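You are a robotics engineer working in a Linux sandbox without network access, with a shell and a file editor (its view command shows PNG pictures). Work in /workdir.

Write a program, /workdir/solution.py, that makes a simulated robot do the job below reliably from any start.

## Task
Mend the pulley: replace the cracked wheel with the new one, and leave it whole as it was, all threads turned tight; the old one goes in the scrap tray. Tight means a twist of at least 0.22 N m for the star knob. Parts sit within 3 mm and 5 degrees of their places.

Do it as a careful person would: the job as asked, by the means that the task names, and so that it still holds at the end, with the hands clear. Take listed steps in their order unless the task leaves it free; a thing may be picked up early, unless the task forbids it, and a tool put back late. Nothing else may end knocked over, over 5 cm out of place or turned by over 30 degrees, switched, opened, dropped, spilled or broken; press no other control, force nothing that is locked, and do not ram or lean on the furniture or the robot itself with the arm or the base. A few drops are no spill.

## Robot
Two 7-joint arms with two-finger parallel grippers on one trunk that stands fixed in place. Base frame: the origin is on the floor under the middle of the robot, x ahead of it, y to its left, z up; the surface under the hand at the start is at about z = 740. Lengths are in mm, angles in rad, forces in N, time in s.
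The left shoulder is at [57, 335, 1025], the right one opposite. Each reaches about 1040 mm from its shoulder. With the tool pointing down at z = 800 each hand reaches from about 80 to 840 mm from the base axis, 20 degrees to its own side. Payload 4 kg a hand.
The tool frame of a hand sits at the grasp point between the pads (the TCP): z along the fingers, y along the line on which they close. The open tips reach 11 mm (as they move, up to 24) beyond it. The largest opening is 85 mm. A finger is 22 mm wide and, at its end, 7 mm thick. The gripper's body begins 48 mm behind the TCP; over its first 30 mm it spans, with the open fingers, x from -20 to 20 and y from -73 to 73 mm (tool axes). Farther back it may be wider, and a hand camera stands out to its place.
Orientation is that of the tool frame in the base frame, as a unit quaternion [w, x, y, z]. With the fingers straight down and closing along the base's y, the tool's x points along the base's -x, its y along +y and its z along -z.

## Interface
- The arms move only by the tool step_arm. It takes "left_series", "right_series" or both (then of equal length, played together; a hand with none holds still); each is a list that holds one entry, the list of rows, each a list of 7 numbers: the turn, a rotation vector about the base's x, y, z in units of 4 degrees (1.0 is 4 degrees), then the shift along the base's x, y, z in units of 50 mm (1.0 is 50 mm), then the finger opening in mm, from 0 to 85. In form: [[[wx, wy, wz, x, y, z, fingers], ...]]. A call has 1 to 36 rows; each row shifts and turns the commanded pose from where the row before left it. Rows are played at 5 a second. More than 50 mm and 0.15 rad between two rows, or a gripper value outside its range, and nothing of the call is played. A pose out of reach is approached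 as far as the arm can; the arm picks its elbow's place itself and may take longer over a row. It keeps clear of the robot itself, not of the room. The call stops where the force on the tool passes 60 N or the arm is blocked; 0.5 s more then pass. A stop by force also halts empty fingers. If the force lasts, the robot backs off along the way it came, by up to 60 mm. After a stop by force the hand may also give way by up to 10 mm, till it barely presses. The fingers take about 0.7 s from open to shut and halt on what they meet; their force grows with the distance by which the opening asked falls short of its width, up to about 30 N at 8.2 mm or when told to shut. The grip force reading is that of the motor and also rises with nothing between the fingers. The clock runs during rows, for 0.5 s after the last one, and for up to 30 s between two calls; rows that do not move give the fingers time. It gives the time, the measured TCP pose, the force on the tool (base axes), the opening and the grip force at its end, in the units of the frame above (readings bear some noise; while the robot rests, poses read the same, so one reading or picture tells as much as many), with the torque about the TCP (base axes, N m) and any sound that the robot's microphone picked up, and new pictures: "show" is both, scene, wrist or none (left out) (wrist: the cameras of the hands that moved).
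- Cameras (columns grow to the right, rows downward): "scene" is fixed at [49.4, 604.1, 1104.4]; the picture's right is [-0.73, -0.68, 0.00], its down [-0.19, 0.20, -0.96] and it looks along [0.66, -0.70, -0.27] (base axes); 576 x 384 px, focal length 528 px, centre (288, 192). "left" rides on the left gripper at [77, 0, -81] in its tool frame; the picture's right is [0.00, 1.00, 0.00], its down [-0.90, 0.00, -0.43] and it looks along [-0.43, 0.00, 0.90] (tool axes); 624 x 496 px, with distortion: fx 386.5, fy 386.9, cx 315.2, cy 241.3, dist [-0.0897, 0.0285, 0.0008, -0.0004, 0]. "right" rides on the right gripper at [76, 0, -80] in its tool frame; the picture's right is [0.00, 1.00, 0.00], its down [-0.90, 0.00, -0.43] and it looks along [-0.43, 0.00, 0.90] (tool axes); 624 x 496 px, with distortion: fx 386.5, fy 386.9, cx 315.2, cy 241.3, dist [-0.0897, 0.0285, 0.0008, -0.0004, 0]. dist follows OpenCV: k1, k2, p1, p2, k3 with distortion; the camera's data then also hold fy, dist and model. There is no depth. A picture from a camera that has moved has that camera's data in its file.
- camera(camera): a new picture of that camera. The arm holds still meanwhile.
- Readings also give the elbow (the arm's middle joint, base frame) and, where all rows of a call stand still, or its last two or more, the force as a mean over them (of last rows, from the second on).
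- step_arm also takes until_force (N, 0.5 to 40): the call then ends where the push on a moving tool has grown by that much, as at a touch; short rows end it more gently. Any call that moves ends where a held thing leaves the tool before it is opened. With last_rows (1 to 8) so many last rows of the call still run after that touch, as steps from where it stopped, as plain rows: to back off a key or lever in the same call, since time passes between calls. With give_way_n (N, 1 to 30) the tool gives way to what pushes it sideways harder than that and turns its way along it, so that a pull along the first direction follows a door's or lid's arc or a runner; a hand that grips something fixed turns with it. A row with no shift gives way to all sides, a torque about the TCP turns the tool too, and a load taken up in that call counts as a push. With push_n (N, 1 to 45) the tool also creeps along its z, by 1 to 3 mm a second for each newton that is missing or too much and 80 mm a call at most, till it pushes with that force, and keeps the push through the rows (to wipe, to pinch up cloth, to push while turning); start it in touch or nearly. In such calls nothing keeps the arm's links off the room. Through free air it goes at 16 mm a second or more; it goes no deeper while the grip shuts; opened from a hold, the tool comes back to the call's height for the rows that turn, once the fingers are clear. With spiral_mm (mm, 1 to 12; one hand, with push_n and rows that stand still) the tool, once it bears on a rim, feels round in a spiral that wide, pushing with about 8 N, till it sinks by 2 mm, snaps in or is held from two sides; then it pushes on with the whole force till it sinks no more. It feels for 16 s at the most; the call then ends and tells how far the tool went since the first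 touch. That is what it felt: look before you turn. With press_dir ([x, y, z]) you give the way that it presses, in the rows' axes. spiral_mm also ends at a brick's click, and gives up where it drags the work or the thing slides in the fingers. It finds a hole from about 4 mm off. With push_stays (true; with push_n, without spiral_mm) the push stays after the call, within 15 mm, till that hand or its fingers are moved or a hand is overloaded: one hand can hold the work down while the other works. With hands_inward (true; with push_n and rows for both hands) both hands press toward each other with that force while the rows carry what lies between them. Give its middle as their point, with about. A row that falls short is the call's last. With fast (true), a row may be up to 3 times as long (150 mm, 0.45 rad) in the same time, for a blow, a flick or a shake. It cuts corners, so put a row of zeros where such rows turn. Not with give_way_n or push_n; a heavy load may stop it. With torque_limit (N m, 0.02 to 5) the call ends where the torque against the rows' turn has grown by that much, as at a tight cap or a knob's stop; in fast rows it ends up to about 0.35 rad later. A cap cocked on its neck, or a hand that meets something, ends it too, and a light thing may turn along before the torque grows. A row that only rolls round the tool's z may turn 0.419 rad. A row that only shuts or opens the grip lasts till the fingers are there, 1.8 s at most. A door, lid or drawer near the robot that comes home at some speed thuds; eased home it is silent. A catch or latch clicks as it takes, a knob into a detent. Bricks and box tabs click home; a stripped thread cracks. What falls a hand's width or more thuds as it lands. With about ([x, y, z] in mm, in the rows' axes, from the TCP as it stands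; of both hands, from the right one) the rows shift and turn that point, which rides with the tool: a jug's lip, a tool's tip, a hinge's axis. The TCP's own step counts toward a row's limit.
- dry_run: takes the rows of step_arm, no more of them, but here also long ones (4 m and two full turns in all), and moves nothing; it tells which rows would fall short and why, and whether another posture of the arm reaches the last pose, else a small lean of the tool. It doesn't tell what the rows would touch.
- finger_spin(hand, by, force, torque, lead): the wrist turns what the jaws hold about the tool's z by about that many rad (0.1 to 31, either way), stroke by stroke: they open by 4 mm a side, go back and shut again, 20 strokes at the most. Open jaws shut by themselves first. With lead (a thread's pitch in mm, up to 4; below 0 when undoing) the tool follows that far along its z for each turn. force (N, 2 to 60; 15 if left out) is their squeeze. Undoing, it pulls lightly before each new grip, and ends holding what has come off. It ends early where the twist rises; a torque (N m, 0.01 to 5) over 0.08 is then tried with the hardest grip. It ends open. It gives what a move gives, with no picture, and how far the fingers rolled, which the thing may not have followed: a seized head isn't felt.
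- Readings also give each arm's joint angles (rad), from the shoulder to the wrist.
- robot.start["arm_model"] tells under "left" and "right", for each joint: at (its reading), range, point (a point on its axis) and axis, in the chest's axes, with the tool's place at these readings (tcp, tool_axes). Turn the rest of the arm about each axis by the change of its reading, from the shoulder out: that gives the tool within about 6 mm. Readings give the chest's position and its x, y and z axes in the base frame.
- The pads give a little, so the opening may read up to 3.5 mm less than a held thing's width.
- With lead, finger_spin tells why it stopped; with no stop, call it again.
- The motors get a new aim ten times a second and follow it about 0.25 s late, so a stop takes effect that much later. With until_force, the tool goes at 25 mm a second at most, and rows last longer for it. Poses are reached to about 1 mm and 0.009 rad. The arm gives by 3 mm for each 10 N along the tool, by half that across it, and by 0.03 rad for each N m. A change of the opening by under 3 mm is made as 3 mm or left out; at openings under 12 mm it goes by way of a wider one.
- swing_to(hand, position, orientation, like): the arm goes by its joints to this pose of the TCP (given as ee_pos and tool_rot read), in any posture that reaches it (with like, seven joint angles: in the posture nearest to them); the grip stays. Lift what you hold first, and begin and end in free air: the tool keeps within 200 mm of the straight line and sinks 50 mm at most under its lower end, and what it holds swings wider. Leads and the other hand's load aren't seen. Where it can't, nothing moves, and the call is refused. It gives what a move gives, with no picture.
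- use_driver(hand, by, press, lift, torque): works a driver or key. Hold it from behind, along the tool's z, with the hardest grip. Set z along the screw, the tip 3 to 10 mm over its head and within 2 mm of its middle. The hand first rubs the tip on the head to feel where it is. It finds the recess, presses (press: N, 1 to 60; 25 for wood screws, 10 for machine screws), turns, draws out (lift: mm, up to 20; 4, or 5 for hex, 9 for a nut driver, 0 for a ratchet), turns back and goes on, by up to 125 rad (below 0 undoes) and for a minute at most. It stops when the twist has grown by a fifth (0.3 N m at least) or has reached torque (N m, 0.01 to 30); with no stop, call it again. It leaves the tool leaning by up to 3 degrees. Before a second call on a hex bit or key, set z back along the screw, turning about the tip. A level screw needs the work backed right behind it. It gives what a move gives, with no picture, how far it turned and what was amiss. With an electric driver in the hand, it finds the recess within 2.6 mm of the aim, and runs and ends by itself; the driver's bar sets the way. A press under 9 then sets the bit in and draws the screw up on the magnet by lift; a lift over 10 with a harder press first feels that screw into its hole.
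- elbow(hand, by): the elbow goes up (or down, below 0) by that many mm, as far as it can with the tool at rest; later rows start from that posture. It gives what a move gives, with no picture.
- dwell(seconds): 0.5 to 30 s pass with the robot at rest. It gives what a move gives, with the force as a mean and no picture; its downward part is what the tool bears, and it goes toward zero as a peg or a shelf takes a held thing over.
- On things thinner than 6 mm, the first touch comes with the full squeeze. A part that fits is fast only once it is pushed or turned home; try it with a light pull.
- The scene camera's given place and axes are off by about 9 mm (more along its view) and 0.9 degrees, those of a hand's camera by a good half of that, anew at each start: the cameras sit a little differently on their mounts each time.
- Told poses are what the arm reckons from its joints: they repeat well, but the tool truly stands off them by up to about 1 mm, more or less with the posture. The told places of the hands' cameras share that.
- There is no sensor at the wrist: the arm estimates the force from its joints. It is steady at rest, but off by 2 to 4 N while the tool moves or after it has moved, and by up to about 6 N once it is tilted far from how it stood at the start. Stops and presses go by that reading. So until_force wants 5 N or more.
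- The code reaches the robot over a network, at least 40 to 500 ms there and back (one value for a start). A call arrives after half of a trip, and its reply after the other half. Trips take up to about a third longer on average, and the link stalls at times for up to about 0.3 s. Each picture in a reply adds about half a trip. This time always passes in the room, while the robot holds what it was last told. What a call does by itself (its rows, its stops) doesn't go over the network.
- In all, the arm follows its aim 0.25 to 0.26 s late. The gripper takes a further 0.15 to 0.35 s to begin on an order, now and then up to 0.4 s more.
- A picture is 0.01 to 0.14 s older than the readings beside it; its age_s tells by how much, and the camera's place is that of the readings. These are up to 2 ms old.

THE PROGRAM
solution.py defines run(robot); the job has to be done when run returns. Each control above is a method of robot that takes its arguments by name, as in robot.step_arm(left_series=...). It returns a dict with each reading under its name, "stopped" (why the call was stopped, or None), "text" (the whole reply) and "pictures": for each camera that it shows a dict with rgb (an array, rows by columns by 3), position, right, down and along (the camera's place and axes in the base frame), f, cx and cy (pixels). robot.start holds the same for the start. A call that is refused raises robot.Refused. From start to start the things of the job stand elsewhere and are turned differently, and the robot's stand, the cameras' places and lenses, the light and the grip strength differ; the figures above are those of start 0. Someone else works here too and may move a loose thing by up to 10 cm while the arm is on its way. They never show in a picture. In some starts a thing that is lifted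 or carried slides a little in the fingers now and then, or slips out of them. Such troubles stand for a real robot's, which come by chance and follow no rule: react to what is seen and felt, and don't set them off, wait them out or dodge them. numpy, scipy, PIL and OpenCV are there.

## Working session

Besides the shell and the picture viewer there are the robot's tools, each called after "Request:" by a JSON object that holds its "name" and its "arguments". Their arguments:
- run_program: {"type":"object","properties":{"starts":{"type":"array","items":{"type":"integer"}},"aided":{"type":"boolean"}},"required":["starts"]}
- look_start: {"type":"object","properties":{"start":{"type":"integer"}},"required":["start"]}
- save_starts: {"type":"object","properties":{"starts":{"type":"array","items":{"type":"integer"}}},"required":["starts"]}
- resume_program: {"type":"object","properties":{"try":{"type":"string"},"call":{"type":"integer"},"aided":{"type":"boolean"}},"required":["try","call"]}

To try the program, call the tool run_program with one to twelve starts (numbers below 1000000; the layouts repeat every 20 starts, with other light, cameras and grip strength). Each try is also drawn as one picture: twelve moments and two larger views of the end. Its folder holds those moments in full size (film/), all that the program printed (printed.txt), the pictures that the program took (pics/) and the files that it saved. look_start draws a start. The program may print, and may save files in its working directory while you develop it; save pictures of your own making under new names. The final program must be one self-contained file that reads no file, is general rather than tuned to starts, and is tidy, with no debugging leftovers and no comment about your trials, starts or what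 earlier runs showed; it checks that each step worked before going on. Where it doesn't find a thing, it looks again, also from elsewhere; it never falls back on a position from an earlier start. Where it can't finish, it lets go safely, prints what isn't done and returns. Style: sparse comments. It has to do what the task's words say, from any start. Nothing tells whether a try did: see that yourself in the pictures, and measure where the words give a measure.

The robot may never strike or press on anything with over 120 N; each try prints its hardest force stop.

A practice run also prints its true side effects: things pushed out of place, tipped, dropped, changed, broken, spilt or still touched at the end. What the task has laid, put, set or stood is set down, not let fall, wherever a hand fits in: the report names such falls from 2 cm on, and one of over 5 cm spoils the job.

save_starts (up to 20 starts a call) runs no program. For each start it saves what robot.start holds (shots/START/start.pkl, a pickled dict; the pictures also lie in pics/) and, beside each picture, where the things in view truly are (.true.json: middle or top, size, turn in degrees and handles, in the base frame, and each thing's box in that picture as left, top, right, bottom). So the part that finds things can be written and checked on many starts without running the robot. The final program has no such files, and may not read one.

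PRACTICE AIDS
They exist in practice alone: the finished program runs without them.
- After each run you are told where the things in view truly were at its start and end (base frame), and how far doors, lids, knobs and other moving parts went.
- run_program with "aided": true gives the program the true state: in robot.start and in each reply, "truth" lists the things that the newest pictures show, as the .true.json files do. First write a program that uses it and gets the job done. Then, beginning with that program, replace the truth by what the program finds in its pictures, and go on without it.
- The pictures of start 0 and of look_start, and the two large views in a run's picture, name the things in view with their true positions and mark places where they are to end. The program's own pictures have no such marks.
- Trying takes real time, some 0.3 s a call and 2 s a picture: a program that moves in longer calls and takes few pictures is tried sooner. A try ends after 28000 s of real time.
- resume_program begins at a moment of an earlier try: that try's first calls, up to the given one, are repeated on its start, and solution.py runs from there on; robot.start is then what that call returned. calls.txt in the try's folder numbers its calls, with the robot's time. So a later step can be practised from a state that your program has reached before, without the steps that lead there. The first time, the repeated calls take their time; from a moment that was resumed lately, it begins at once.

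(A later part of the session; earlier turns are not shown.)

View /workdir/view/a.png

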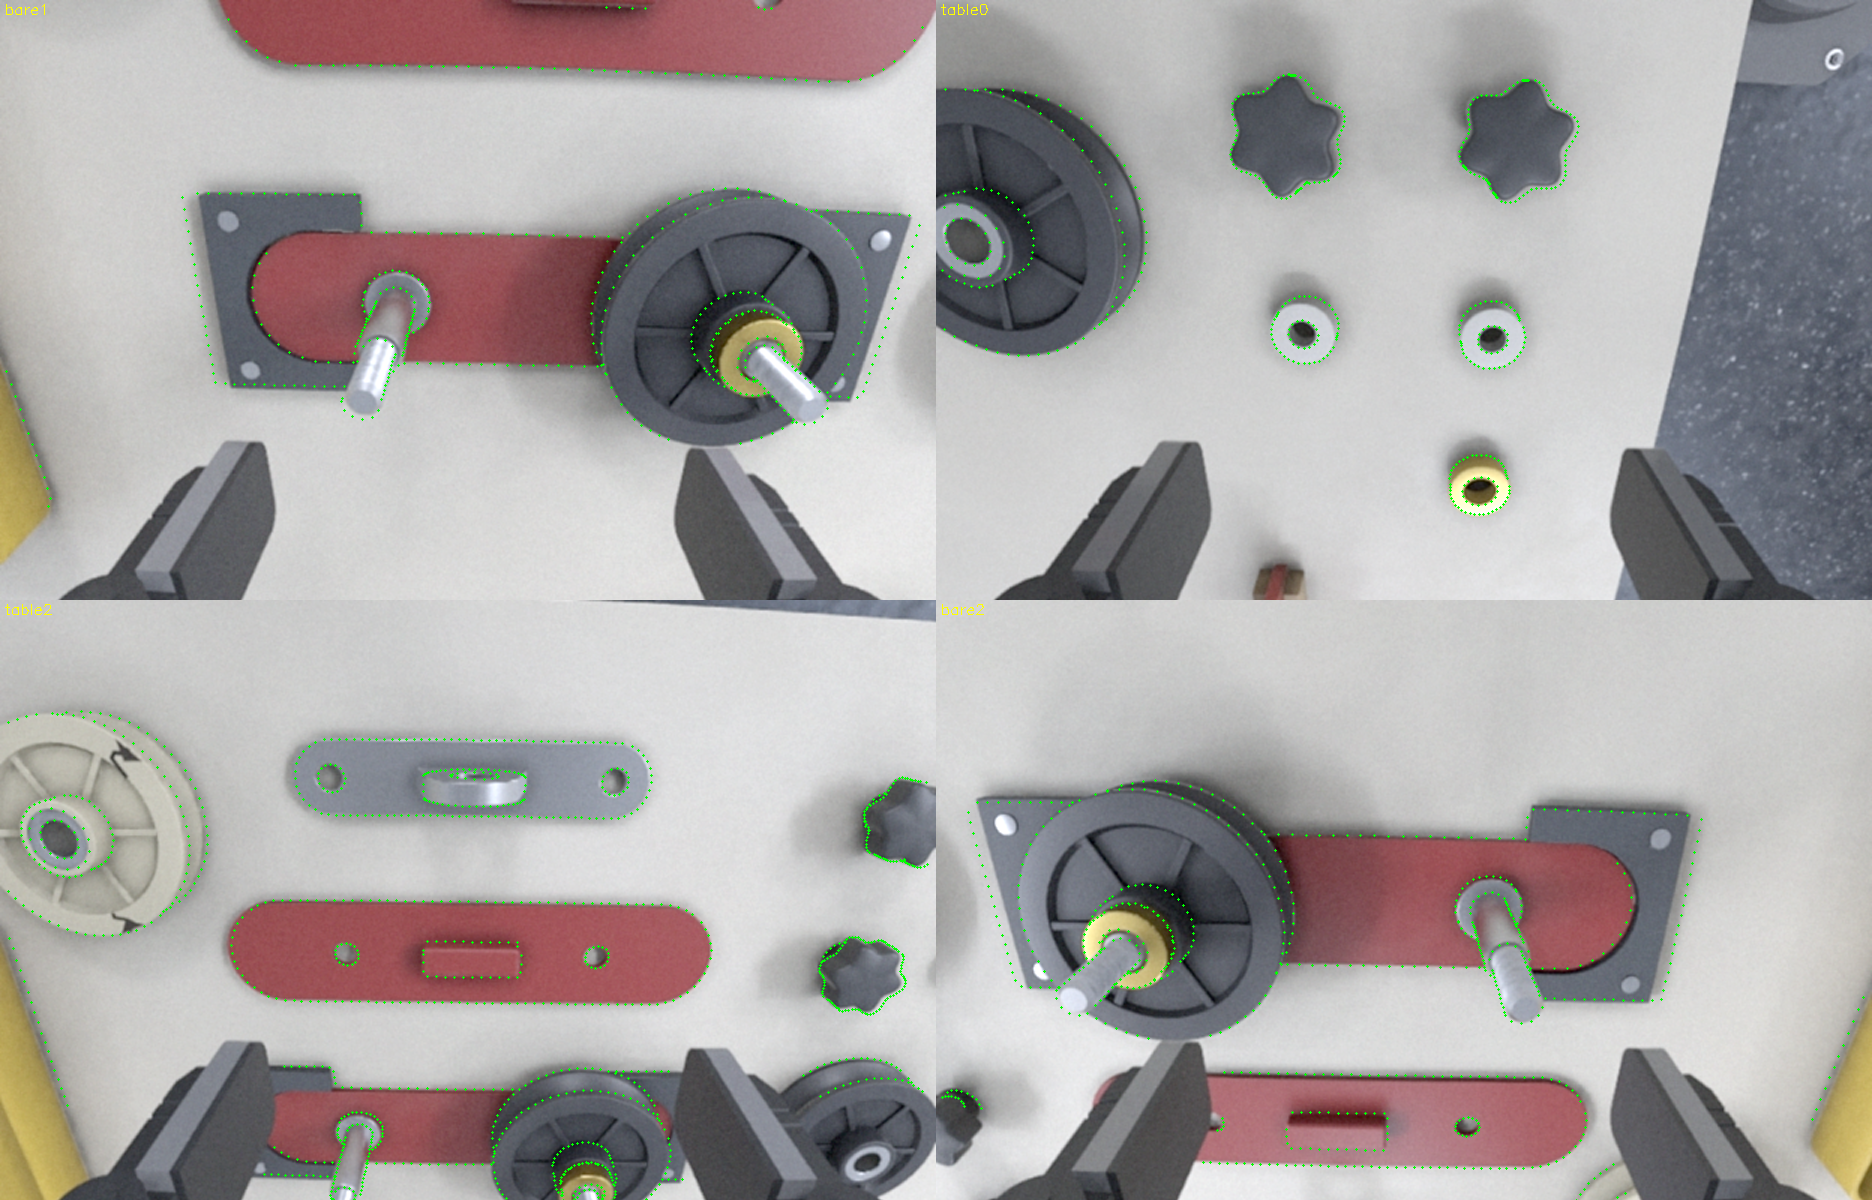

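```bash
cd /workdir && ls && cat src/a_geom.py && cat src/b_see.py
```

```text
dev_cam.py
dev_dims.py
dev_m.py
dev_mont.py
dev_truth.py
dev_v.py
exp.py
lib0.py
pics
runs
shots
solution.py
src
start0
view
"""Mend the pulley: strip it down to the cracked wheel, swap that for the new one, and build it up again."""
import cv2
import numpy as np
from scipy import ndimage
from scipy.spatial.transform import Rotation

TABLE = 740.0
UP = np.array([0.0, 0.0, 1.0])


class Trouble(Exception):
    """A step did not work."""


# ---------------------------------------------------------------- poses

def turn(vector):
    return cv2.Rodrigues(np.asarray(vector, float))[0]


def turn_vector(matrix):
    return Rotation.from_matrix(matrix).as_rotvec()


def about_z(degrees):
    return turn(UP * np.radians(degrees))


def pose(position=(0, 0, 0), rotation=np.eye(3)):
    result = np.eye(4)
    result[:3, :3], result[:3, 3] = rotation, position
    return result


def inverse(frame):
    return pose(-frame[:3, :3].T @ frame[:3, 3], frame[:3, :3].T)


def apply(frame, points):
    return np.asarray(points, float) @ frame[:3, :3].T + frame[:3, 3]


def nudge(six):
    return pose(six[:3], turn(np.radians(six[3:6])))


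def heading(vector):
    return np.degrees(np.arctan2(vector[1], vector[0]))


def tilt(frame):
    return np.degrees(np.arccos(np.clip(frame[2, 2], -1, 1)))


def unit(vectors):
    return vectors / (np.linalg.norm(vectors, axis=-1, keepdims=True) + 1e-9)


def apart(a, b):
    return np.hypot(a[0] - b[0], a[1] - b[1])


# ---------------------------------------------------------------- shapes

class Slab:
    """A rounded rectangle or a star, extruded from z0 to z1, with round holes given as (x, radius)."""

    def __init__(self, a, b, corner, z0, z1, frame=np.eye(4), holes=(), lobes=0.0, step=2.5, drawn=True):
        self.half, self.corner, self.z0, self.z1 = np.array([a, b], float), corner, z0, z1
        self.frame, self.back = frame, inverse(frame)
        self.holes, self.lobes, self.step, self.drawn = holes, lobes, step, drawn
        self.rim, self.normals = self._outline()

    def flat_distance(self, xy):
        q = np.abs(xy) - (self.half - self.corner)
        outside = np.hypot(np.maximum(q[..., 0], 0), np.maximum(q[..., 1], 0))
        distance = outside + np.minimum(np.maximum(q[..., 0], q[..., 1]), 0) - self.corner
        if self.lobes:
            distance = distance + self.lobes * (1 - np.cos(6 * np.arctan2(xy[..., 1], xy[..., 0])))
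        return distance

    def _outline(self):
        angles = np.linspace(0, 2 * np.pi, 2001)
        rays = np.c_[np.cos(angles), np.sin(angles)] * self.half
        scale = np.ones(len(rays))
        for k in range(1, 18):
            scale -= np.sign(self.flat_distance(rays * scale[:, None])) / 2 ** k
        dense = rays * scale[:, None]
        run = np.r_[0, np.cumsum(np.linalg.norm(np.diff(dense, axis=0), axis=1))]
        picks = np.searchsorted(run, np.linspace(0, run[-1], max(12, int(run[-1] / self.step)), endpoint=False))
        along = unit(dense[picks + 1] - dense[picks])
        return dense[picks], np.c_[along[:, 1], -along[:, 0]]

    def distance(self, points):
        local = apply(self.back, points)
        flat = self.flat_distance(local[..., :2])
        high = np.maximum(self.z0 - local[..., 2], local[..., 2] - self.z1)
        return np.hypot(np.maximum(flat, 0), np.maximum(high, 0)) + np.minimum(np.maximum(flat, high), 0)

    def hides(self, points, eye):
        start = apply(self.back, points)
        ray = apply(self.back, eye) - start + 1e-9
        low = (np.r_[-self.half, self.z0 + 0.3] - start) / ray
        high = (np.r_[self.half, self.z1 - 0.3] - start) / ray
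        near, far = np.maximum(np.minimum(low, high).max(1), 0), np.minimum(np.maximum(low, high).min(1), 1)
        hit = far > near
        if hit.any():
            inside = start[hit, :2] + ray[hit, :2] * np.linspace(near[hit], far[hit], 7)[..., None]
            hit[hit] = (self.flat_distance(inside) < -0.4).any(0)
        return hit

    def edges(self, eye):
        """Points and tangents of the outline as seen from the eye."""
        eye = apply(self.back, eye)
        facing = ((eye[:2] - self.rim) * self.normals).sum(1) > 0
        tangents = np.c_[-self.normals[:, 1], self.normals[:, 0], np.zeros(len(facing))]
        points, ways = [], []
        for z, cap_seen in ((self.z0, eye[2] < self.z0), (self.z1, eye[2] > self.z1)):
            keep = facing != cap_seen
            points.append(np.c_[self.rim[keep], np.full(keep.sum(), z)])
            ways.append(tangents[keep])
            for x, radius in self.holes if cap_seen else ():
                angles = np.linspace(0, 2 * np.pi, 16, endpoint=False)
                points.append(np.c_[x + radius * np.cos(angles), radius * np.sin(angles), np.full(16, z)])
                ways.append(np.c_[-np.sin(angles), np.cos(angles), np.zeros(16)])
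        heights = np.arange(self.z0 + self.step, self.z1 - 1, self.step)
        for xy in self.rim[facing != np.roll(facing, 1)]:
            points.append(np.c_[np.tile(xy, (len(heights), 1)), heights])
            ways.append(np.tile(UP, (len(heights), 1)))
        return apply(self.frame, np.vstack(points)), np.vstack(ways) @ self.frame[:3, :3].T

    def hull(self):
        rims = [np.c_[self.rim, np.full(len(self.rim), z)] for z in (self.z0, self.z1)]
        return apply(self.frame, np.vstack(rims))


def disc(radius, z0, z1, x=0.0, y=0.0, **options):
    return Slab(radius, radius, radius, z0, z1, pose((x, y, 0)), **options)


STUD = 58.0
SHAPES = {
    'nest': [Slab(31, 37, 1, 0, 4, pose((s * 101, 0, 0)), step=4) for s in (-1, 1)],
    'frame': [Slab(112, 25, 25, 0, 4, step=5)] + [disc(r, z0, z1, s * STUD) for s in (-1, 1)
                                                 for r, z0, z1 in ((12, 4, 8), (7, 8, 50), (5, 50, 79))],
    'wheel': [disc(45, 0, 3, step=4), disc(38, 3, 18, drawn=False), disc(45, 18, 21, step=4),
              disc(15, 21, 32, holes=[(0, 7.5), (0, 12)])],
    'ring': [disc(12.5, 0, 9, holes=[(0, 7.5)], step=2)],
    'plate': [Slab(112, 25, 25, 0, 4, holes=[(-STUD, 5.5), (STUD, 5.5)], step=4), Slab(22, 7, 1, 4, 12, step=4)],
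    'spacer': [disc(12, 0, 9, holes=[(0, 5.5)], step=2)],
    'hanger': [Slab(73, 15, 15, 0, 4, holes=[(-STUD, 5.5), (STUD, 5.5)], step=3),
               Slab(19, 19, 19, -4, 4, pose((0, 0, 23), turn((np.pi / 2, 0, 0))), holes=[(0, 9)]),
               Slab(20, 4, 1, 4, 23, drawn=False)],
    'knob': [disc(9, 0, 12), disc(18, 12, 24, lobes=1.8, step=1.5)],
    'tray': [Slab(117.5, 67.5, 15, 0, 35, step=6)],
}


class Part:
    """A thing of the job, with its pose as last seen: origin in the middle of its foot, z up its axis."""

    def __init__(self, name, kind, frame=None):
        self.name, self.kind, self.pose = name, kind, frame
        self.slabs = SHAPES[kind]
        self.hull = np.vstack([slab.hull() for slab in self.slabs])

    @property
    def at(self):
        return self.pose[:3, 3]

    def edges(self, frame, eye):
        pieces = [slab.edges(apply(inverse(frame), eye)) for slab in self.slabs if slab.drawn]
        return np.vstack([p for p, _ in pieces]), np.vstack([t for _, t in pieces])

    def hides(self, frame, points, eye):
        back = inverse(frame)
        points, eye = apply(back, points), apply(back, eye)
        return np.any([slab.hides(points, eye) for slab in self.slabs], axis=0)

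    def distance(self, points):
        local = apply(inverse(self.pose), points)
        return np.min([slab.distance(local) for slab in self.slabs], axis=0)


def tip_reach(opening):
    """How far the fingertips stand beyond the TCP."""
    return np.interp(opening, [0, 10, 24, 32, 40, 50, 60, 85], [23.4, 23.8, 23.4, 22.8, 22, 20.5, 18.3, 10.8])


def finger_boxes(opening):
    """Lower and upper corners, in the tool frame, of boxes that cover the fingers."""
    tip, inner = tip_reach(opening), opening / 2
    one = [((-11, inner, tip - 38), (11, inner + 7.5, tip)),
           ((-11, inner + 5, tip - 40), (11, inner + 14, tip - 12)),
           ((-19, inner, -60), (19, inner + 24, tip - 38)),
           ((-19, inner, -80), (19, max(inner + 32, 62), tip - 52))]
    boxes = [(np.array(low, float), np.array(high, float)) for low, high in one]
    return boxes + [(np.array([a[0], -b[1], a[2]]), np.array([b[0], -a[1], b[2]])) for a, b in boxes]


# ---------------------------------------------------------------- seeing

class Shot:
    """A picture from a hand's camera. mount holds the measured error of that camera's told pose."""

    def __init__(self, picture, mount, tool, opening):
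        self.rgb = np.asarray(picture['rgb'])
        self.told = pose(picture['position'], np.column_stack([picture[k] for k in ('right', 'down', 'along')]))
        self.mount, self.tool, self.opening = mount, tool, opening
        self.focal = np.array([picture['f'], picture.get('fy', picture['f'])])
        self.centre = np.array([picture['cx'], picture['cy']])
        self.lens = np.asarray(picture.get('dist', np.zeros(5)), float)
        smooth = cv2.GaussianBlur(self.rgb.astype(np.float32), (0, 0), 0.8)
        self.colour = smooth / table_colour(smooth)
        self.tone = np.log(self.colour + 0.15)

    @property
    def camera(self):
        return self.told @ nudge(self.mount)

    def project(self, points):
        local = apply(inverse(self.camera), points)
        depth = np.maximum(local[..., 2], 1.0)
        x, y = np.clip(local[..., 0] / depth, -2, 2), np.clip(local[..., 1] / depth, -2, 2)
        k1, k2, p1, p2, k3 = self.lens
        r2 = x * x + y * y
        gain = 1 + r2 * (k1 + r2 * (k2 + r2 * k3))
        bent = np.stack([x * gain + 2 * p1 * x * y + p2 * (r2 + 2 * x * x),
                         y * gain + 2 * p2 * x * y + p1 * (r2 + 2 * y * y)], -1)
        return bent * self.focal + self.centre

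    def shows(self, points):
        """Which points lie in the picture and are not behind a finger."""
        pixels = self.project(points)
        seen = ((pixels > 4) & (pixels < np.array(self.rgb.shape[1::-1]) - 5)).all(-1)
        back = inverse(self.tool)
        start = apply(back, points)
        ray = apply(back, self.camera[:3, 3]) - start + 1e-9
        for low, high in finger_boxes(self.opening):
            a, b = (low - 1 - start) / ray, (high + 1 - start) / ray
            seen &= np.maximum(np.minimum(a, b).max(-1), 0) > np.minimum(np.maximum(a, b).min(-1), 1)
        return seen


def sample(image, pixels):
    grid = np.atleast_3d(pixels.T).T if pixels.ndim == 2 else pixels
    values = cv2.remap(image, np.ascontiguousarray(grid, np.float32), None, cv2.INTER_LINEAR,
                       borderMode=cv2.BORDER_REPLICATE)
    return values[0] if pixels.ndim == 2 else values


def table_colour(image):
    """The commonest bright, nearly grey colour."""
    pixels = image[::4, ::4].reshape(-1, 3) + 1
    pixels = pixels[pixels.min(1) / pixels.max(1) >= min(0.6, np.median(pixels.min(1) / pixels.max(1)))]
    light = pixels.sum(1)
    return np.median(pixels[light > 0.7 * np.percentile(light, 90)], axis=0)


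def visible_edges(part, frame, shot, others=()):
    eye = shot.camera[:3, 3]
    points, tangents = part.edges(frame, eye)
    world = apply(frame, points)
    keep = shot.shows(world) & ~part.hides(frame, world, eye)
    for other, its_frame in others:
        if other is not part and keep.any():
            keep[keep] = ~other.hides(its_frame, world[keep], eye)
    return points[keep], tangents[keep]


def edge_profiles(shot, frame, points, tangents, reach):
    """Contrast across the projected edge, at half-pixel steps to either side of it."""
    pixels = shot.project(apply(frame, points))
    along = unit(shot.project(apply(frame, points + 0.2 * tangents)) - pixels)
    across = np.c_[along[:, 1], -along[:, 0]]
    offsets = np.arange(-reach - 1.5, reach + 1.6, 0.5)
    line = pixels[:, None] + offsets[None, :, None] * across[:, None]
    tone = np.mean([sample(shot.tone, line + k * along[:, None]) for k in (-1.2, 0, 1.2)], axis=0)
    return pixels, across, offsets[2:-2], np.linalg.norm(tone[:, 4:] - tone[:, :-4], axis=-1)


def nearest_edges(shot, frame, points, tangents, reach):
    """For each model point: the likeliest edge in the picture, its normal, its weight and how far off it lies."""
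    pixels, across, offsets, contrast = edge_profiles(shot, frame, points, tangents, reach)
    before, middle, after = contrast[:, :-2], contrast[:, 1:-1], contrast[:, 2:]
    strength = middle ** 2 / (middle ** 2 + 0.09 ** 2)
    merit = ((middle >= before) & (middle > after)) * strength * middle ** 0.3
    best = np.argmax(merit * np.exp(-(offsets[1:-1] / reach) ** 2), axis=1)
    pick = np.arange(len(best)), best
    curve = np.minimum(before[pick] - 2 * middle[pick] + after[pick], -1e-6)
    miss = offsets[1:-1][best] + 0.5 * np.clip(0.5 * (before[pick] - after[pick]) / curve, -0.5, 0.5)
    return pixels + miss[:, None] * across, across, strength[pick] * (merit[pick] > 0), miss


def adjust(parts, shots, arrange, spread, reaches, scene=()):
    """Fit the model's edges to the pictures. arrange(numbers) returns the parts' poses for each shot."""
    spread = np.asarray(spread, float)
    numbers = np.zeros(len(spread))
    for reach in reaches:
        matches = []
        for i, (shot, frames) in enumerate(zip(shots, arrange(numbers))):
            others = list(zip(parts, frames)) + [(p, p.pose) for p in scene if p not in parts]
            for j, (part, frame) in enumerate(zip(parts, frames)):
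                points, tangents = visible_edges(part, frame, shot, others)
                if len(points):
                    matches.append((i, j, points) + nearest_edges(shot, frame, points, tangents, reach)[:3])
        if not matches:
            break

        def misses(trial):
            frames = arrange(trial)
            return np.concatenate([((shots[i].project(apply(frames[i][j], points)) - found) * across).sum(1)
                                   for i, j, points, found, across, _ in matches])

        trust = np.concatenate([match[-1] for match in matches])
        error = misses(numbers)
        slope = np.column_stack([(misses(numbers + 0.01 * axis) - error) / 0.01 for axis in np.eye(len(numbers))])
        step = np.zeros(len(numbers))
        for scale in np.geomspace(reach / 2, max(0.5, reach / 8), 6):
            weight = trust / (1 + ((error + slope @ step) / scale) ** 2)
            step = -np.linalg.solve(slope.T @ (slope * weight[:, None]) + np.diag(spread ** -2.0),
                                    slope.T @ (weight * error) + numbers / spread ** 2)
        numbers = numbers + step
    arrange(numbers)
    return numbers


def support(part, frame, shots, scene=()):
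    """The share of the part's outline that the pictures bear out."""
    votes = []
    for shot in shots:
        points, tangents = visible_edges(part, frame, shot, [(p, p.pose) for p in scene])
        if len(points):
            _, _, weight, miss = nearest_edges(shot, frame, points, tangents, 3)
            votes.extend(weight * np.exp(-(miss / 1.2) ** 2))
    return np.sum(votes) / max(len(votes), 20)
```

```bash
cd /workdir && cat lib0.py && cat exp.py && cat dev_v.py && cat dev_dims.py && cat dev_m.py && cat dev_truth.py
```

```text
import numpy as np, cv2, json, pickle, time
from scipy.spatial.transform import Rotation as Rot
np.set_printoptions(precision=2, suppress=True, linewidth=200)
DOWN = Rot.from_quat([0, 1, 0, 0])
T0=time.time()
def ori(yaw=0.0, pitch=0.0):
    return Rot.from_euler('z', yaw, degrees=True) * Rot.from_euler('y', -pitch, degrees=True) * DOWN

class Arm:
    def __init__(s, robot, side):
        s.robot, s.side = robot, side
        s.take(robot.start)
        s.grip = 85.0 if s.width > 84 else (0 if s.r[side+'_grasp_force']>5 else s.width)
        s.sync()
    def sync(s): s.cp, s.cR = s.p.copy(), s.R
    def take(s, r):
        s.r = r
        s.p = np.array(r[s.side + '_ee_pos'], float)
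        w, x, y, z = r[s.side + '_tool_rot']
        s.R = Rot.from_quat([x, y, z, w])
        s.f = np.array(r[s.side + '_wrist_force'], float)
        s.tq = np.array(r[s.side + '_wrist_torque'], float)
        s.q = np.array(r[s.side + '_joint angles'], float)
        s.width = r[s.side + '_gripper_width']
        return r
    def rows(s, rows, **kw):
        r = s.take(s.robot.step_arm(**{s.side + '_series': [[list(map(float, x)) for x in rows]]}, **kw))
        p0=s.cp.copy()
        for x in rows:
            s.cp = s.cp + np.array(x[3:6])*50
            s.cR = Rot.from_rotvec(np.radians(np.array(x[:3])*4))*s.cR
        s.grip=rows[-1][6]
        if r['stopped']:
            print('   stopped:', r['stopped'][:200]) if 'as much as was asked' not in r['stopped'] else print('   touch')
            d=s.cp-p0
            if 'until_force' in kw and d@d>0: s.cp=p0+d*((s.p-p0)@d)/(d@d)
            else: s.sync()
        e=[l for l in r['text'].split('\n') if not l.startswith(('left','right','chest','time','stopped'))]
        if e: print('   |',e)
        return r
    def go(s, p, R=None, grip=None, step=45, hold=0, **kw):
        if grip is not None: s.grip = grip
        d = np.asarray(p, float) - s.cp
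        w = np.zeros(3) if R is None else (R * s.cR.inv()).as_rotvec()
        n = int(max(1, np.ceil(np.linalg.norm(d) / step), np.ceil(np.linalg.norm(w) / 0.14)))
        row = list(np.degrees(w) / 4 / n) + list(d / 50 / n) + [s.grip]
        rows = [row] * n + [[0]*6+[s.grip]]*hold
        while rows:
            r = s.rows(rows[:36], **kw); rows = rows[36:]
            if r['stopped']: break
        return r
    def roll_rows(s, deg, g, dz=0, per=23.9):
        n=int(np.ceil(abs(deg)/per))
        ax=-s.cR.apply([0,0,1])
        return [list(ax*deg/4/n)+[0,0,dz/50/n,g]]*n
    def by(s, d, **kw): return s.go(s.cp + d, **kw)
    def fingers(s, g, **kw):
        return s.rows([[0]*6+[g]], **kw)
    def log(s, tag):
        print(tag, 'rt %.0f'%(time.time()-T0), 't', s.r['time'], 'p', s.p, 'e', s.p-s.cp, 'rot', np.round((s.R*DOWN.inv()).as_euler('zyx',degrees=True),1), 'f', s.f, 'tq', s.tq, 'w', s.width, 'gf', s.r[s.side+'_grasp_force'], 'q37', s.q[[2,6]])
    def look(s, name, cam=None):
        cam = cam or s.side
        r = s.robot.camera(camera=cam)
        pic = r['pictures'][cam]
        pickle.dump(dict(pic=pic, p=s.p, R=s.R.as_matrix(), truth=r.get('truth'), width=s.width), open(name + '.pkl', 'wb'))
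        return r
def things(r):
    t = r['truth']
    return t['things'] if isinstance(t, dict) else t
def tr(r, *names):
    print('      ', '; '.join(f"{t['name']} {t['centre']} {t['yaw']} {t['tilt']}" for t in things(r) if (t['name'] in names or not names) and 'centre' in t))
def extra(r):
    print('   |', [l for l in r['text'].split('\n') if not l.startswith(('left_','right_','chest','time'))])
Z=[0]*6
SH={'left':np.array([60,330,1025.]),'right':np.array([60,-330,1025.])}
def azim(A,p): d=np.asarray(p)[:2]-SH[A.side][:2]; return np.degrees(np.arctan2(d[1],d[0]))
def lean_for(A,p,reach=718):
    d=np.asarray(p,float)-SH[A.side]; h=np.hypot(*d[:2])
    for a in np.radians(np.arange(0,60,.5)):
        if np.hypot(h-309.5*np.sin(a),d[2]+309.5*np.cos(a))<=reach: break
    return np.array([d[1],-d[0],0])/h*a
def mv(A,p,yaw=None,grip=None,reach=718,lean=None,step=45,**kw):
    if not hasattr(A,'yaw'): A.yaw=0.; A.lean=np.zeros(3)
    yaw=A.yaw if yaw is None else yaw
    lean=lean_for(A,p,reach) if lean is None else lean
    g=A.grip if grip is None else grip
    d=np.asarray(p,float)-A.cp
    n=int(max(1,np.ceil(np.linalg.norm(d)/step),np.ceil((np.radians(abs(yaw-A.yaw))+np.linalg.norm(lean-A.lean))/.135)))
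    rows=[];R0=A.cR
    for k in range(1,n+1):
        R=Rot.from_rotvec(A.lean+(lean-A.lean)*k/n)*ori(A.yaw+(yaw-A.yaw)*k/n)
        rows.append(list(np.degrees((R*R0.inv()).as_rotvec())/4)+list(d/n/50)+[g]);R0=R
    A.yaw,A.lean=yaw,lean
    while rows:
        r=A.rows(rows[:36],**kw); rows=rows[36:]
        if r['stopped']: break
    return r
def find(r,name,ztop=9999):
    return [np.array(t['centre']) for t in things(r) if t['name']==name and 'centre' in t and t['centre'][2]<ztop]
def lg(A,tag): print(tag,'rt %.0f'%(time.time()-T0),'t',A.r['time'],'p',A.p,'e',A.p-A.cp,'f',A.f,'tz',A.tq[2],'w',A.width,'gf',A.r[A.side+'_grasp_force'],'q',A.q[[2,3,6]])
def run(robot):
    L, R = Arm(robot,'left'), Arm(robot,'right')
    print('abs',time.time())
    c=find(robot.start,'side plate')[0]; w=find(robot.start,'wheel',760)[0]; print('pulley',c,'wheel',w)
    def wheel(r):
        t=[t for t in things(r) if t['name']=='wheel' and np.hypot(t['centre'][0]-c[0],t['centre'][1]-c[1]-58)>5]
        return (np.array(t[0]['centre']),t[0]['yaw'],t[0]['tilt']) if t else (np.zeros(3),0,0)
    for A,s in ((R,-1),(L,1)):
        if s<0: mv(L,[c[0]-150,c[1]+260,1030]); L.look('ov_l')
        p=c+[0,s*30,0]; f=azim(A,p)
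        mv(A,[c[0]-130,c[1]+s*80,1000],max(0,f-10)); A.look('ov_'+A.side)
        for k,(y,z) in enumerate([(0,880),(90,900),(180,880),(270,900)]):
            mv(A,[p[0]-(30 if y==180 else 0),p[1],z],f+y); lg(A,'cal'); r=A.look('cal_%s%d'%(A.side,k))
        mv(A,[c[0]-120,c[1]+s*60,900],90)
        if s<0: mv(R,[420,-380,1000],0); R.look('ov_r')
    r=L.look('x')
    for i in range(2):
        y=azim(L,w); mv(L,[w[0],w[1],860],y); r=L.look('wheel%d'%i); w=wheel(r)[0]; print('wheel',w)
    lean=lean_for(L,[w[0],w[1],830]); a=np.linalg.norm(lean)
    zt=Rot.from_rotvec(lean).apply([0,0,-1])
    p=np.array([w[0],w[1],762.5+11*np.sin(a)])-23*zt
    mv(L,p+[0,0,30],lean=lean,grip=50); r=mv(L,p,lean=lean,step=5,until_force=10); print('wheel',wheel(r)); r=L.fingers(0); lg(L,'grip'); L.look('grip')
    rel=lambda r:(L.R.inv().apply(wheel(r)[0]-L.p),wheel(r)[1:])
    print(rel(r))
    q=np.array([c[0]-150,c[1]+230,p[2]])
    for k in range(4):
        for t in ([*L.cp[:2],p[2]+100],q+[0,-130*(k%2==0),100],q+[0,-130*(k%2==0),15]):
            r=mv(L,t,lean=lean); print('t',r['time'],'w',L.width,r['left_grasp_force'],rel(r))
        L.look('held%d'%k)
        r=mv(L,L.cp-[0,0,18],lean=lean,step=3,until_force=8); lg(L,'down'); L.fingers(45); r=L.fingers(0); print(rel(r))
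        if L.width<5: break
    L.fingers(50); mv(L,L.cp+[0,0,80]); L.look('end'); lg(L,'end')
    print('abs',time.time())
import pickle,glob,sys,time
src=''.join(open('/workdir/src/'+f).read() for f in sorted(__import__('os').listdir('/workdir/src')) if f[0] in 'abcde' and f.endswith('.py'))
exec(compile(src,'src','exec'))
np.set_printoptions(precision=2,suppress=True,linewidth=200)
def load(f,mount):
    d=pickle.load(open(f,'rb'))
    s=Shot(d['pic'],mount,pose(d['p'],d['R']),d['width']); s.truth=d.get('truth'); s.name=f.split('/')[-1][:-4]; s.d=d
    if isinstance(s.truth,dict): s.truth=s.truth['things']
    return s
def draw(shot,parts,sc=2,crop=None):
    im=(255*np.clip(shot.rgb/table_colour(shot.rgb.astype('f'))*0.75,0,1)**0.7).astype(np.uint8)[...,::-1]
    im=cv2.resize(im,None,fx=sc,fy=sc,interpolation=cv2.INTER_CUBIC)
    for p in parts:
        pts,_=visible_edges(p,p.pose,shot,[(q,q.pose) for q in parts])
        for u in shot.project(apply(p.pose,pts)):
            u=np.round((u+.5)*sc-.5).astype(int); cv2.circle(im,tuple(map(int,u)),1,(0,255,0),-1)
    if crop is not None: im=im[int(crop[1]*sc):int(crop[3]*sc),int(crop[0]*sc):int(crop[2]*sc)].copy()
    cv2.putText(im,getattr(shot,'name',''),(4,14),0,0.5,(0,255,255),1)
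    return im
def sheet(ims,cols,name='a'):
    h=max(i.shape[0] for i in ims);w=max(i.shape[1] for i in ims)
    M=np.zeros((h*-(-len(ims)//cols),w*cols,3),np.uint8)
    for k,i in enumerate(ims): M[k//cols*h:k//cols*h+i.shape[0],k%cols*w:k%cols*w+i.shape[1]]=i
    cv2.imwrite('/workdir/view/'+name+'.png',M)
def P(kind,x,y,z,yaw=0): return Part(kind,kind,pose((x,y,z),about_z(yaw)))
exec(open('dev_v.py').read())
m=np.zeros(6)
D='runs/006_start0/'
shots=[load(D+n+'.pkl',m) for n in ['bare0','bare1','bare2','bare3','table0','table1','table2','table3','table4','old_40']]
parts=[P('plate',540,91,740,-90),P('hanger',461,90,740,-90),P('wheel',645,149,748),P('ring',645,149,780),P('spacer',541,341,740),P('spacer',470,341,740),P('wheel',643,301,740),P('ring',470,411,740),P('knob',541,271,740,-128+30),P('knob',470,271,740,-130+30),P('wheel',481,-70,740),P('frame',645,91,740,-90),P('nest',645,90,740,-90),P('tray',640,-200,740,0)]
base=[p.pose for p in parts]
def arr(x):
    m[:]=x[:6]; return [base]*len(shots)
t=time.time()
print(adjust(parts,shots,arr,[8,8,8,1,1,1],[20,14,10,6,4,3]),time.time()-t)
m0=m.copy()
def arr(x):
    m[:]=m0+x[:6]
    for i,p in enumerate(parts): p.pose=base[i]@nudge([x[6+3*i],x[7+3*i],0,0,0,x[8+3*i]])
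    return [[p.pose for p in parts]]*len(shots)
x=adjust(parts,shots,arr,[8,8,8,1,1,1]+[.5,.5,2]*len(parts),[4,3,3]);print(m,x[6:].reshape(-1,3).T)
for p in parts: print(p.kind,round(support(p,p.pose,shots,parts),2),end='; ')
sheet([draw(shots[i],parts,1.5,(0,0,624,400)) for i in (1,4,6,2)],2)
pickle.dump((m,[p.pose for p in parts]),open('view/fit0.pkl','wb'))
import sys,pickle,cv2,numpy as np
# usage: dev_m.py out cols scale files...
out,cols,sc=sys.argv[1],int(sys.argv[2]),float(sys.argv[3])
ims=[]
for f in sys.argv[4:]:
    crop=None
    if ':' in f: f,c=f.split(':'); crop=list(map(int,c.split(',')))
    im=pickle.load(open(f,'rb'))['pic']['rgb'][...,::-1] if f.endswith('pkl') else cv2.imread(f)
    g=200/np.percentile(im,97)
    im=(255*np.clip(im*g/255,0,1)**0.75).astype(np.uint8)
    if crop: im=im[crop[1]:crop[3],crop[0]:crop[2]]
    im=cv2.resize(im,None,fx=sc,fy=sc,interpolation=cv2.INTER_CUBIC if sc>1 else cv2.INTER_AREA)
    cv2.putText(im,f.split('/')[-1][:-4],(4,14),0,0.5,(0,255,255),1)
    ims.append(im)
h=max(i.shape[0] for i in ims);w=max(i.shape[1] for i in ims)
M=np.zeros((h*-(-len(ims)//cols),w*cols,3),np.uint8)
for k,i in enumerate(ims): M[k//cols*h:k//cols*h+i.shape[0],k%cols*w:k%cols*w+i.shape[1]]=i
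cv2.imwrite('/workdir/view/'+out+'.png',M)
import json,pickle,glob
def truth(s):
    out={}
    for f in sorted(glob.glob(f'shots/{s}/pics/*.true.json')):
        for t in json.load(open(f))['things']:
            key=(t['name'],tuple(t.get('centre',t.get('top',[0]))))
            out.setdefault(key,dict(t,cams=[]))['cams'].append(f.split('_')[-1][0])
    return sorted(out.values(),key=lambda t:t['name'])
if __name__=='__main__':
  for s in range(20):
    d=pickle.load(open(f'shots/{s}/start.pkl','rb'))
    print('==',s,d['left_ee_pos'],d['right_ee_pos'],d['chest position'],d['pictures']['scene']['position'])
    for t in truth(s):
        print('   ',t['name'],t.get('centre',t.get('top')),t['size'],t['yaw'],t.get('tilt'),t.get('foot_top_z'),''.join(t['cams']))
```

```bash
cd /workdir && python3 dev_dims.py && ls runs/008_start1 runs/006_start0 runs/007_start0 | head -220 | tr '\n' ' '
```

```text
[-2.32  6.56 -2.88  0.18  0.31 -1.  ] 1.5980660915374756
[-2.11  6.64 -2.68  0.16  0.26 -0.98] [[-0.34 -0.44  0.06 -0.02  0.15  0.75  0.66  0.31 -0.18 -0.12 -0.26  0.26 -0.43 -0.29]
 [ 0.52  0.37  0.29  0.38  0.26  0.71  0.46  0.8  -0.45 -0.07  0.37  0.31 -0.46 -0.82]
 [ 0.36  0.49 -0.3  -0.2   0.07  0.14 -0.06 -0.24  1.15  0.82  0.04  0.34 -0.01 -0.48]]
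plate 0.67; hanger 0.56; wheel 0.51; ring 0.54; spacer 0.47; spacer 0.44; wheel 0.51; ring 0.55; knob 0.43; knob 0.5; wheel 0.46; frame 0.53; nest 0.34; tray 0.49; runs/006_start0: bare0.pkl bare1.pkl bare2.pkl bare3.pkl brass_40.pkl brass_grip.pkl brass_held.pkl brass_lift.pkl brass_open.pkl brass_over.pkl brass_pre.pkl calls.txt film film.png hanger_40.pkl hanger_grip.pkl hanger_held.pkl hanger_lift.pkl hanger_open.pkl hanger_over.pkl hanger_pre.pkl knobA_40.pkl knobA_held.pkl knobA_open.pkl knobB_40.pkl knobB_held.pkl knobB_open.pkl old_40.pkl old_grip.pkl old_held.pkl old_lift.pkl old_open.pkl old_over.pkl old_pre.pkl pics plate_40.pkl plate_grip.pkl plate_held.pkl plate_lift.pkl plate_open.pkl plate_over.pkl plate_pre.pkl printed.txt solution.py spA_40.pkl spA_grip.pkl spA_held.pkl spA_lift.pkl spA_open.pkl spA_over.pkl spA_pre.pkl spB_40.pkl spB_grip.pkl spB_held.pkl spB_lift.pkl spB_open.pkl spB_over.pkl spB_pre.pkl table0.pkl table1.pkl table2.pkl table3.pkl table4.pkl  runs/007_start0: brass_done.pkl brass_grip.pkl brass_ins0.pkl brass_ins1.pkl brass_ins2.pkl brass_ins3.pkl brass_ins4.pkl calls.txt film film.png hanger_done.pkl hanger_grip.pkl hanger_ins0.pkl hanger_ins1.pkl hanger_ins2.pkl hanger_ins3.pkl hanger_ins4.pkl knobA_grip.pkl knob_over.pkl new_done.pkl new_grip.pkl new_ins0.pkl new_ins1.pkl new_ins2.pkl new_ins3.pkl new_ins4.pkl pics plate_done.pkl plate_grip.pkl plate_ins0.pkl plate_ins1.pkl plate_ins2.pkl plate_ins3.pkl plate_ins4.pkl printed.txt solution.py spA_done.pkl spA_grip.pkl spA_ins0.pkl spA_ins1.pkl spA_ins2.pkl spA_ins3.pkl spA_ins4.pkl spB_done.pkl spB_grip.pkl spB_ins0.pkl  runs/008_start1: cal_left0.pkl cal_left1.pkl cal_left2.pkl cal_left3.pkl cal_right0.pkl cal_right1.pkl cal_right2.pkl cal_right3.pkl calls.txt end.pkl film film.png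 grip.pkl held0.pkl ov_l.pkl ov_left.pkl ov_r.pkl ov_right.pkl pics printed.txt solution.py wheel0.pkl wheel1.pkl x.pkl 
```

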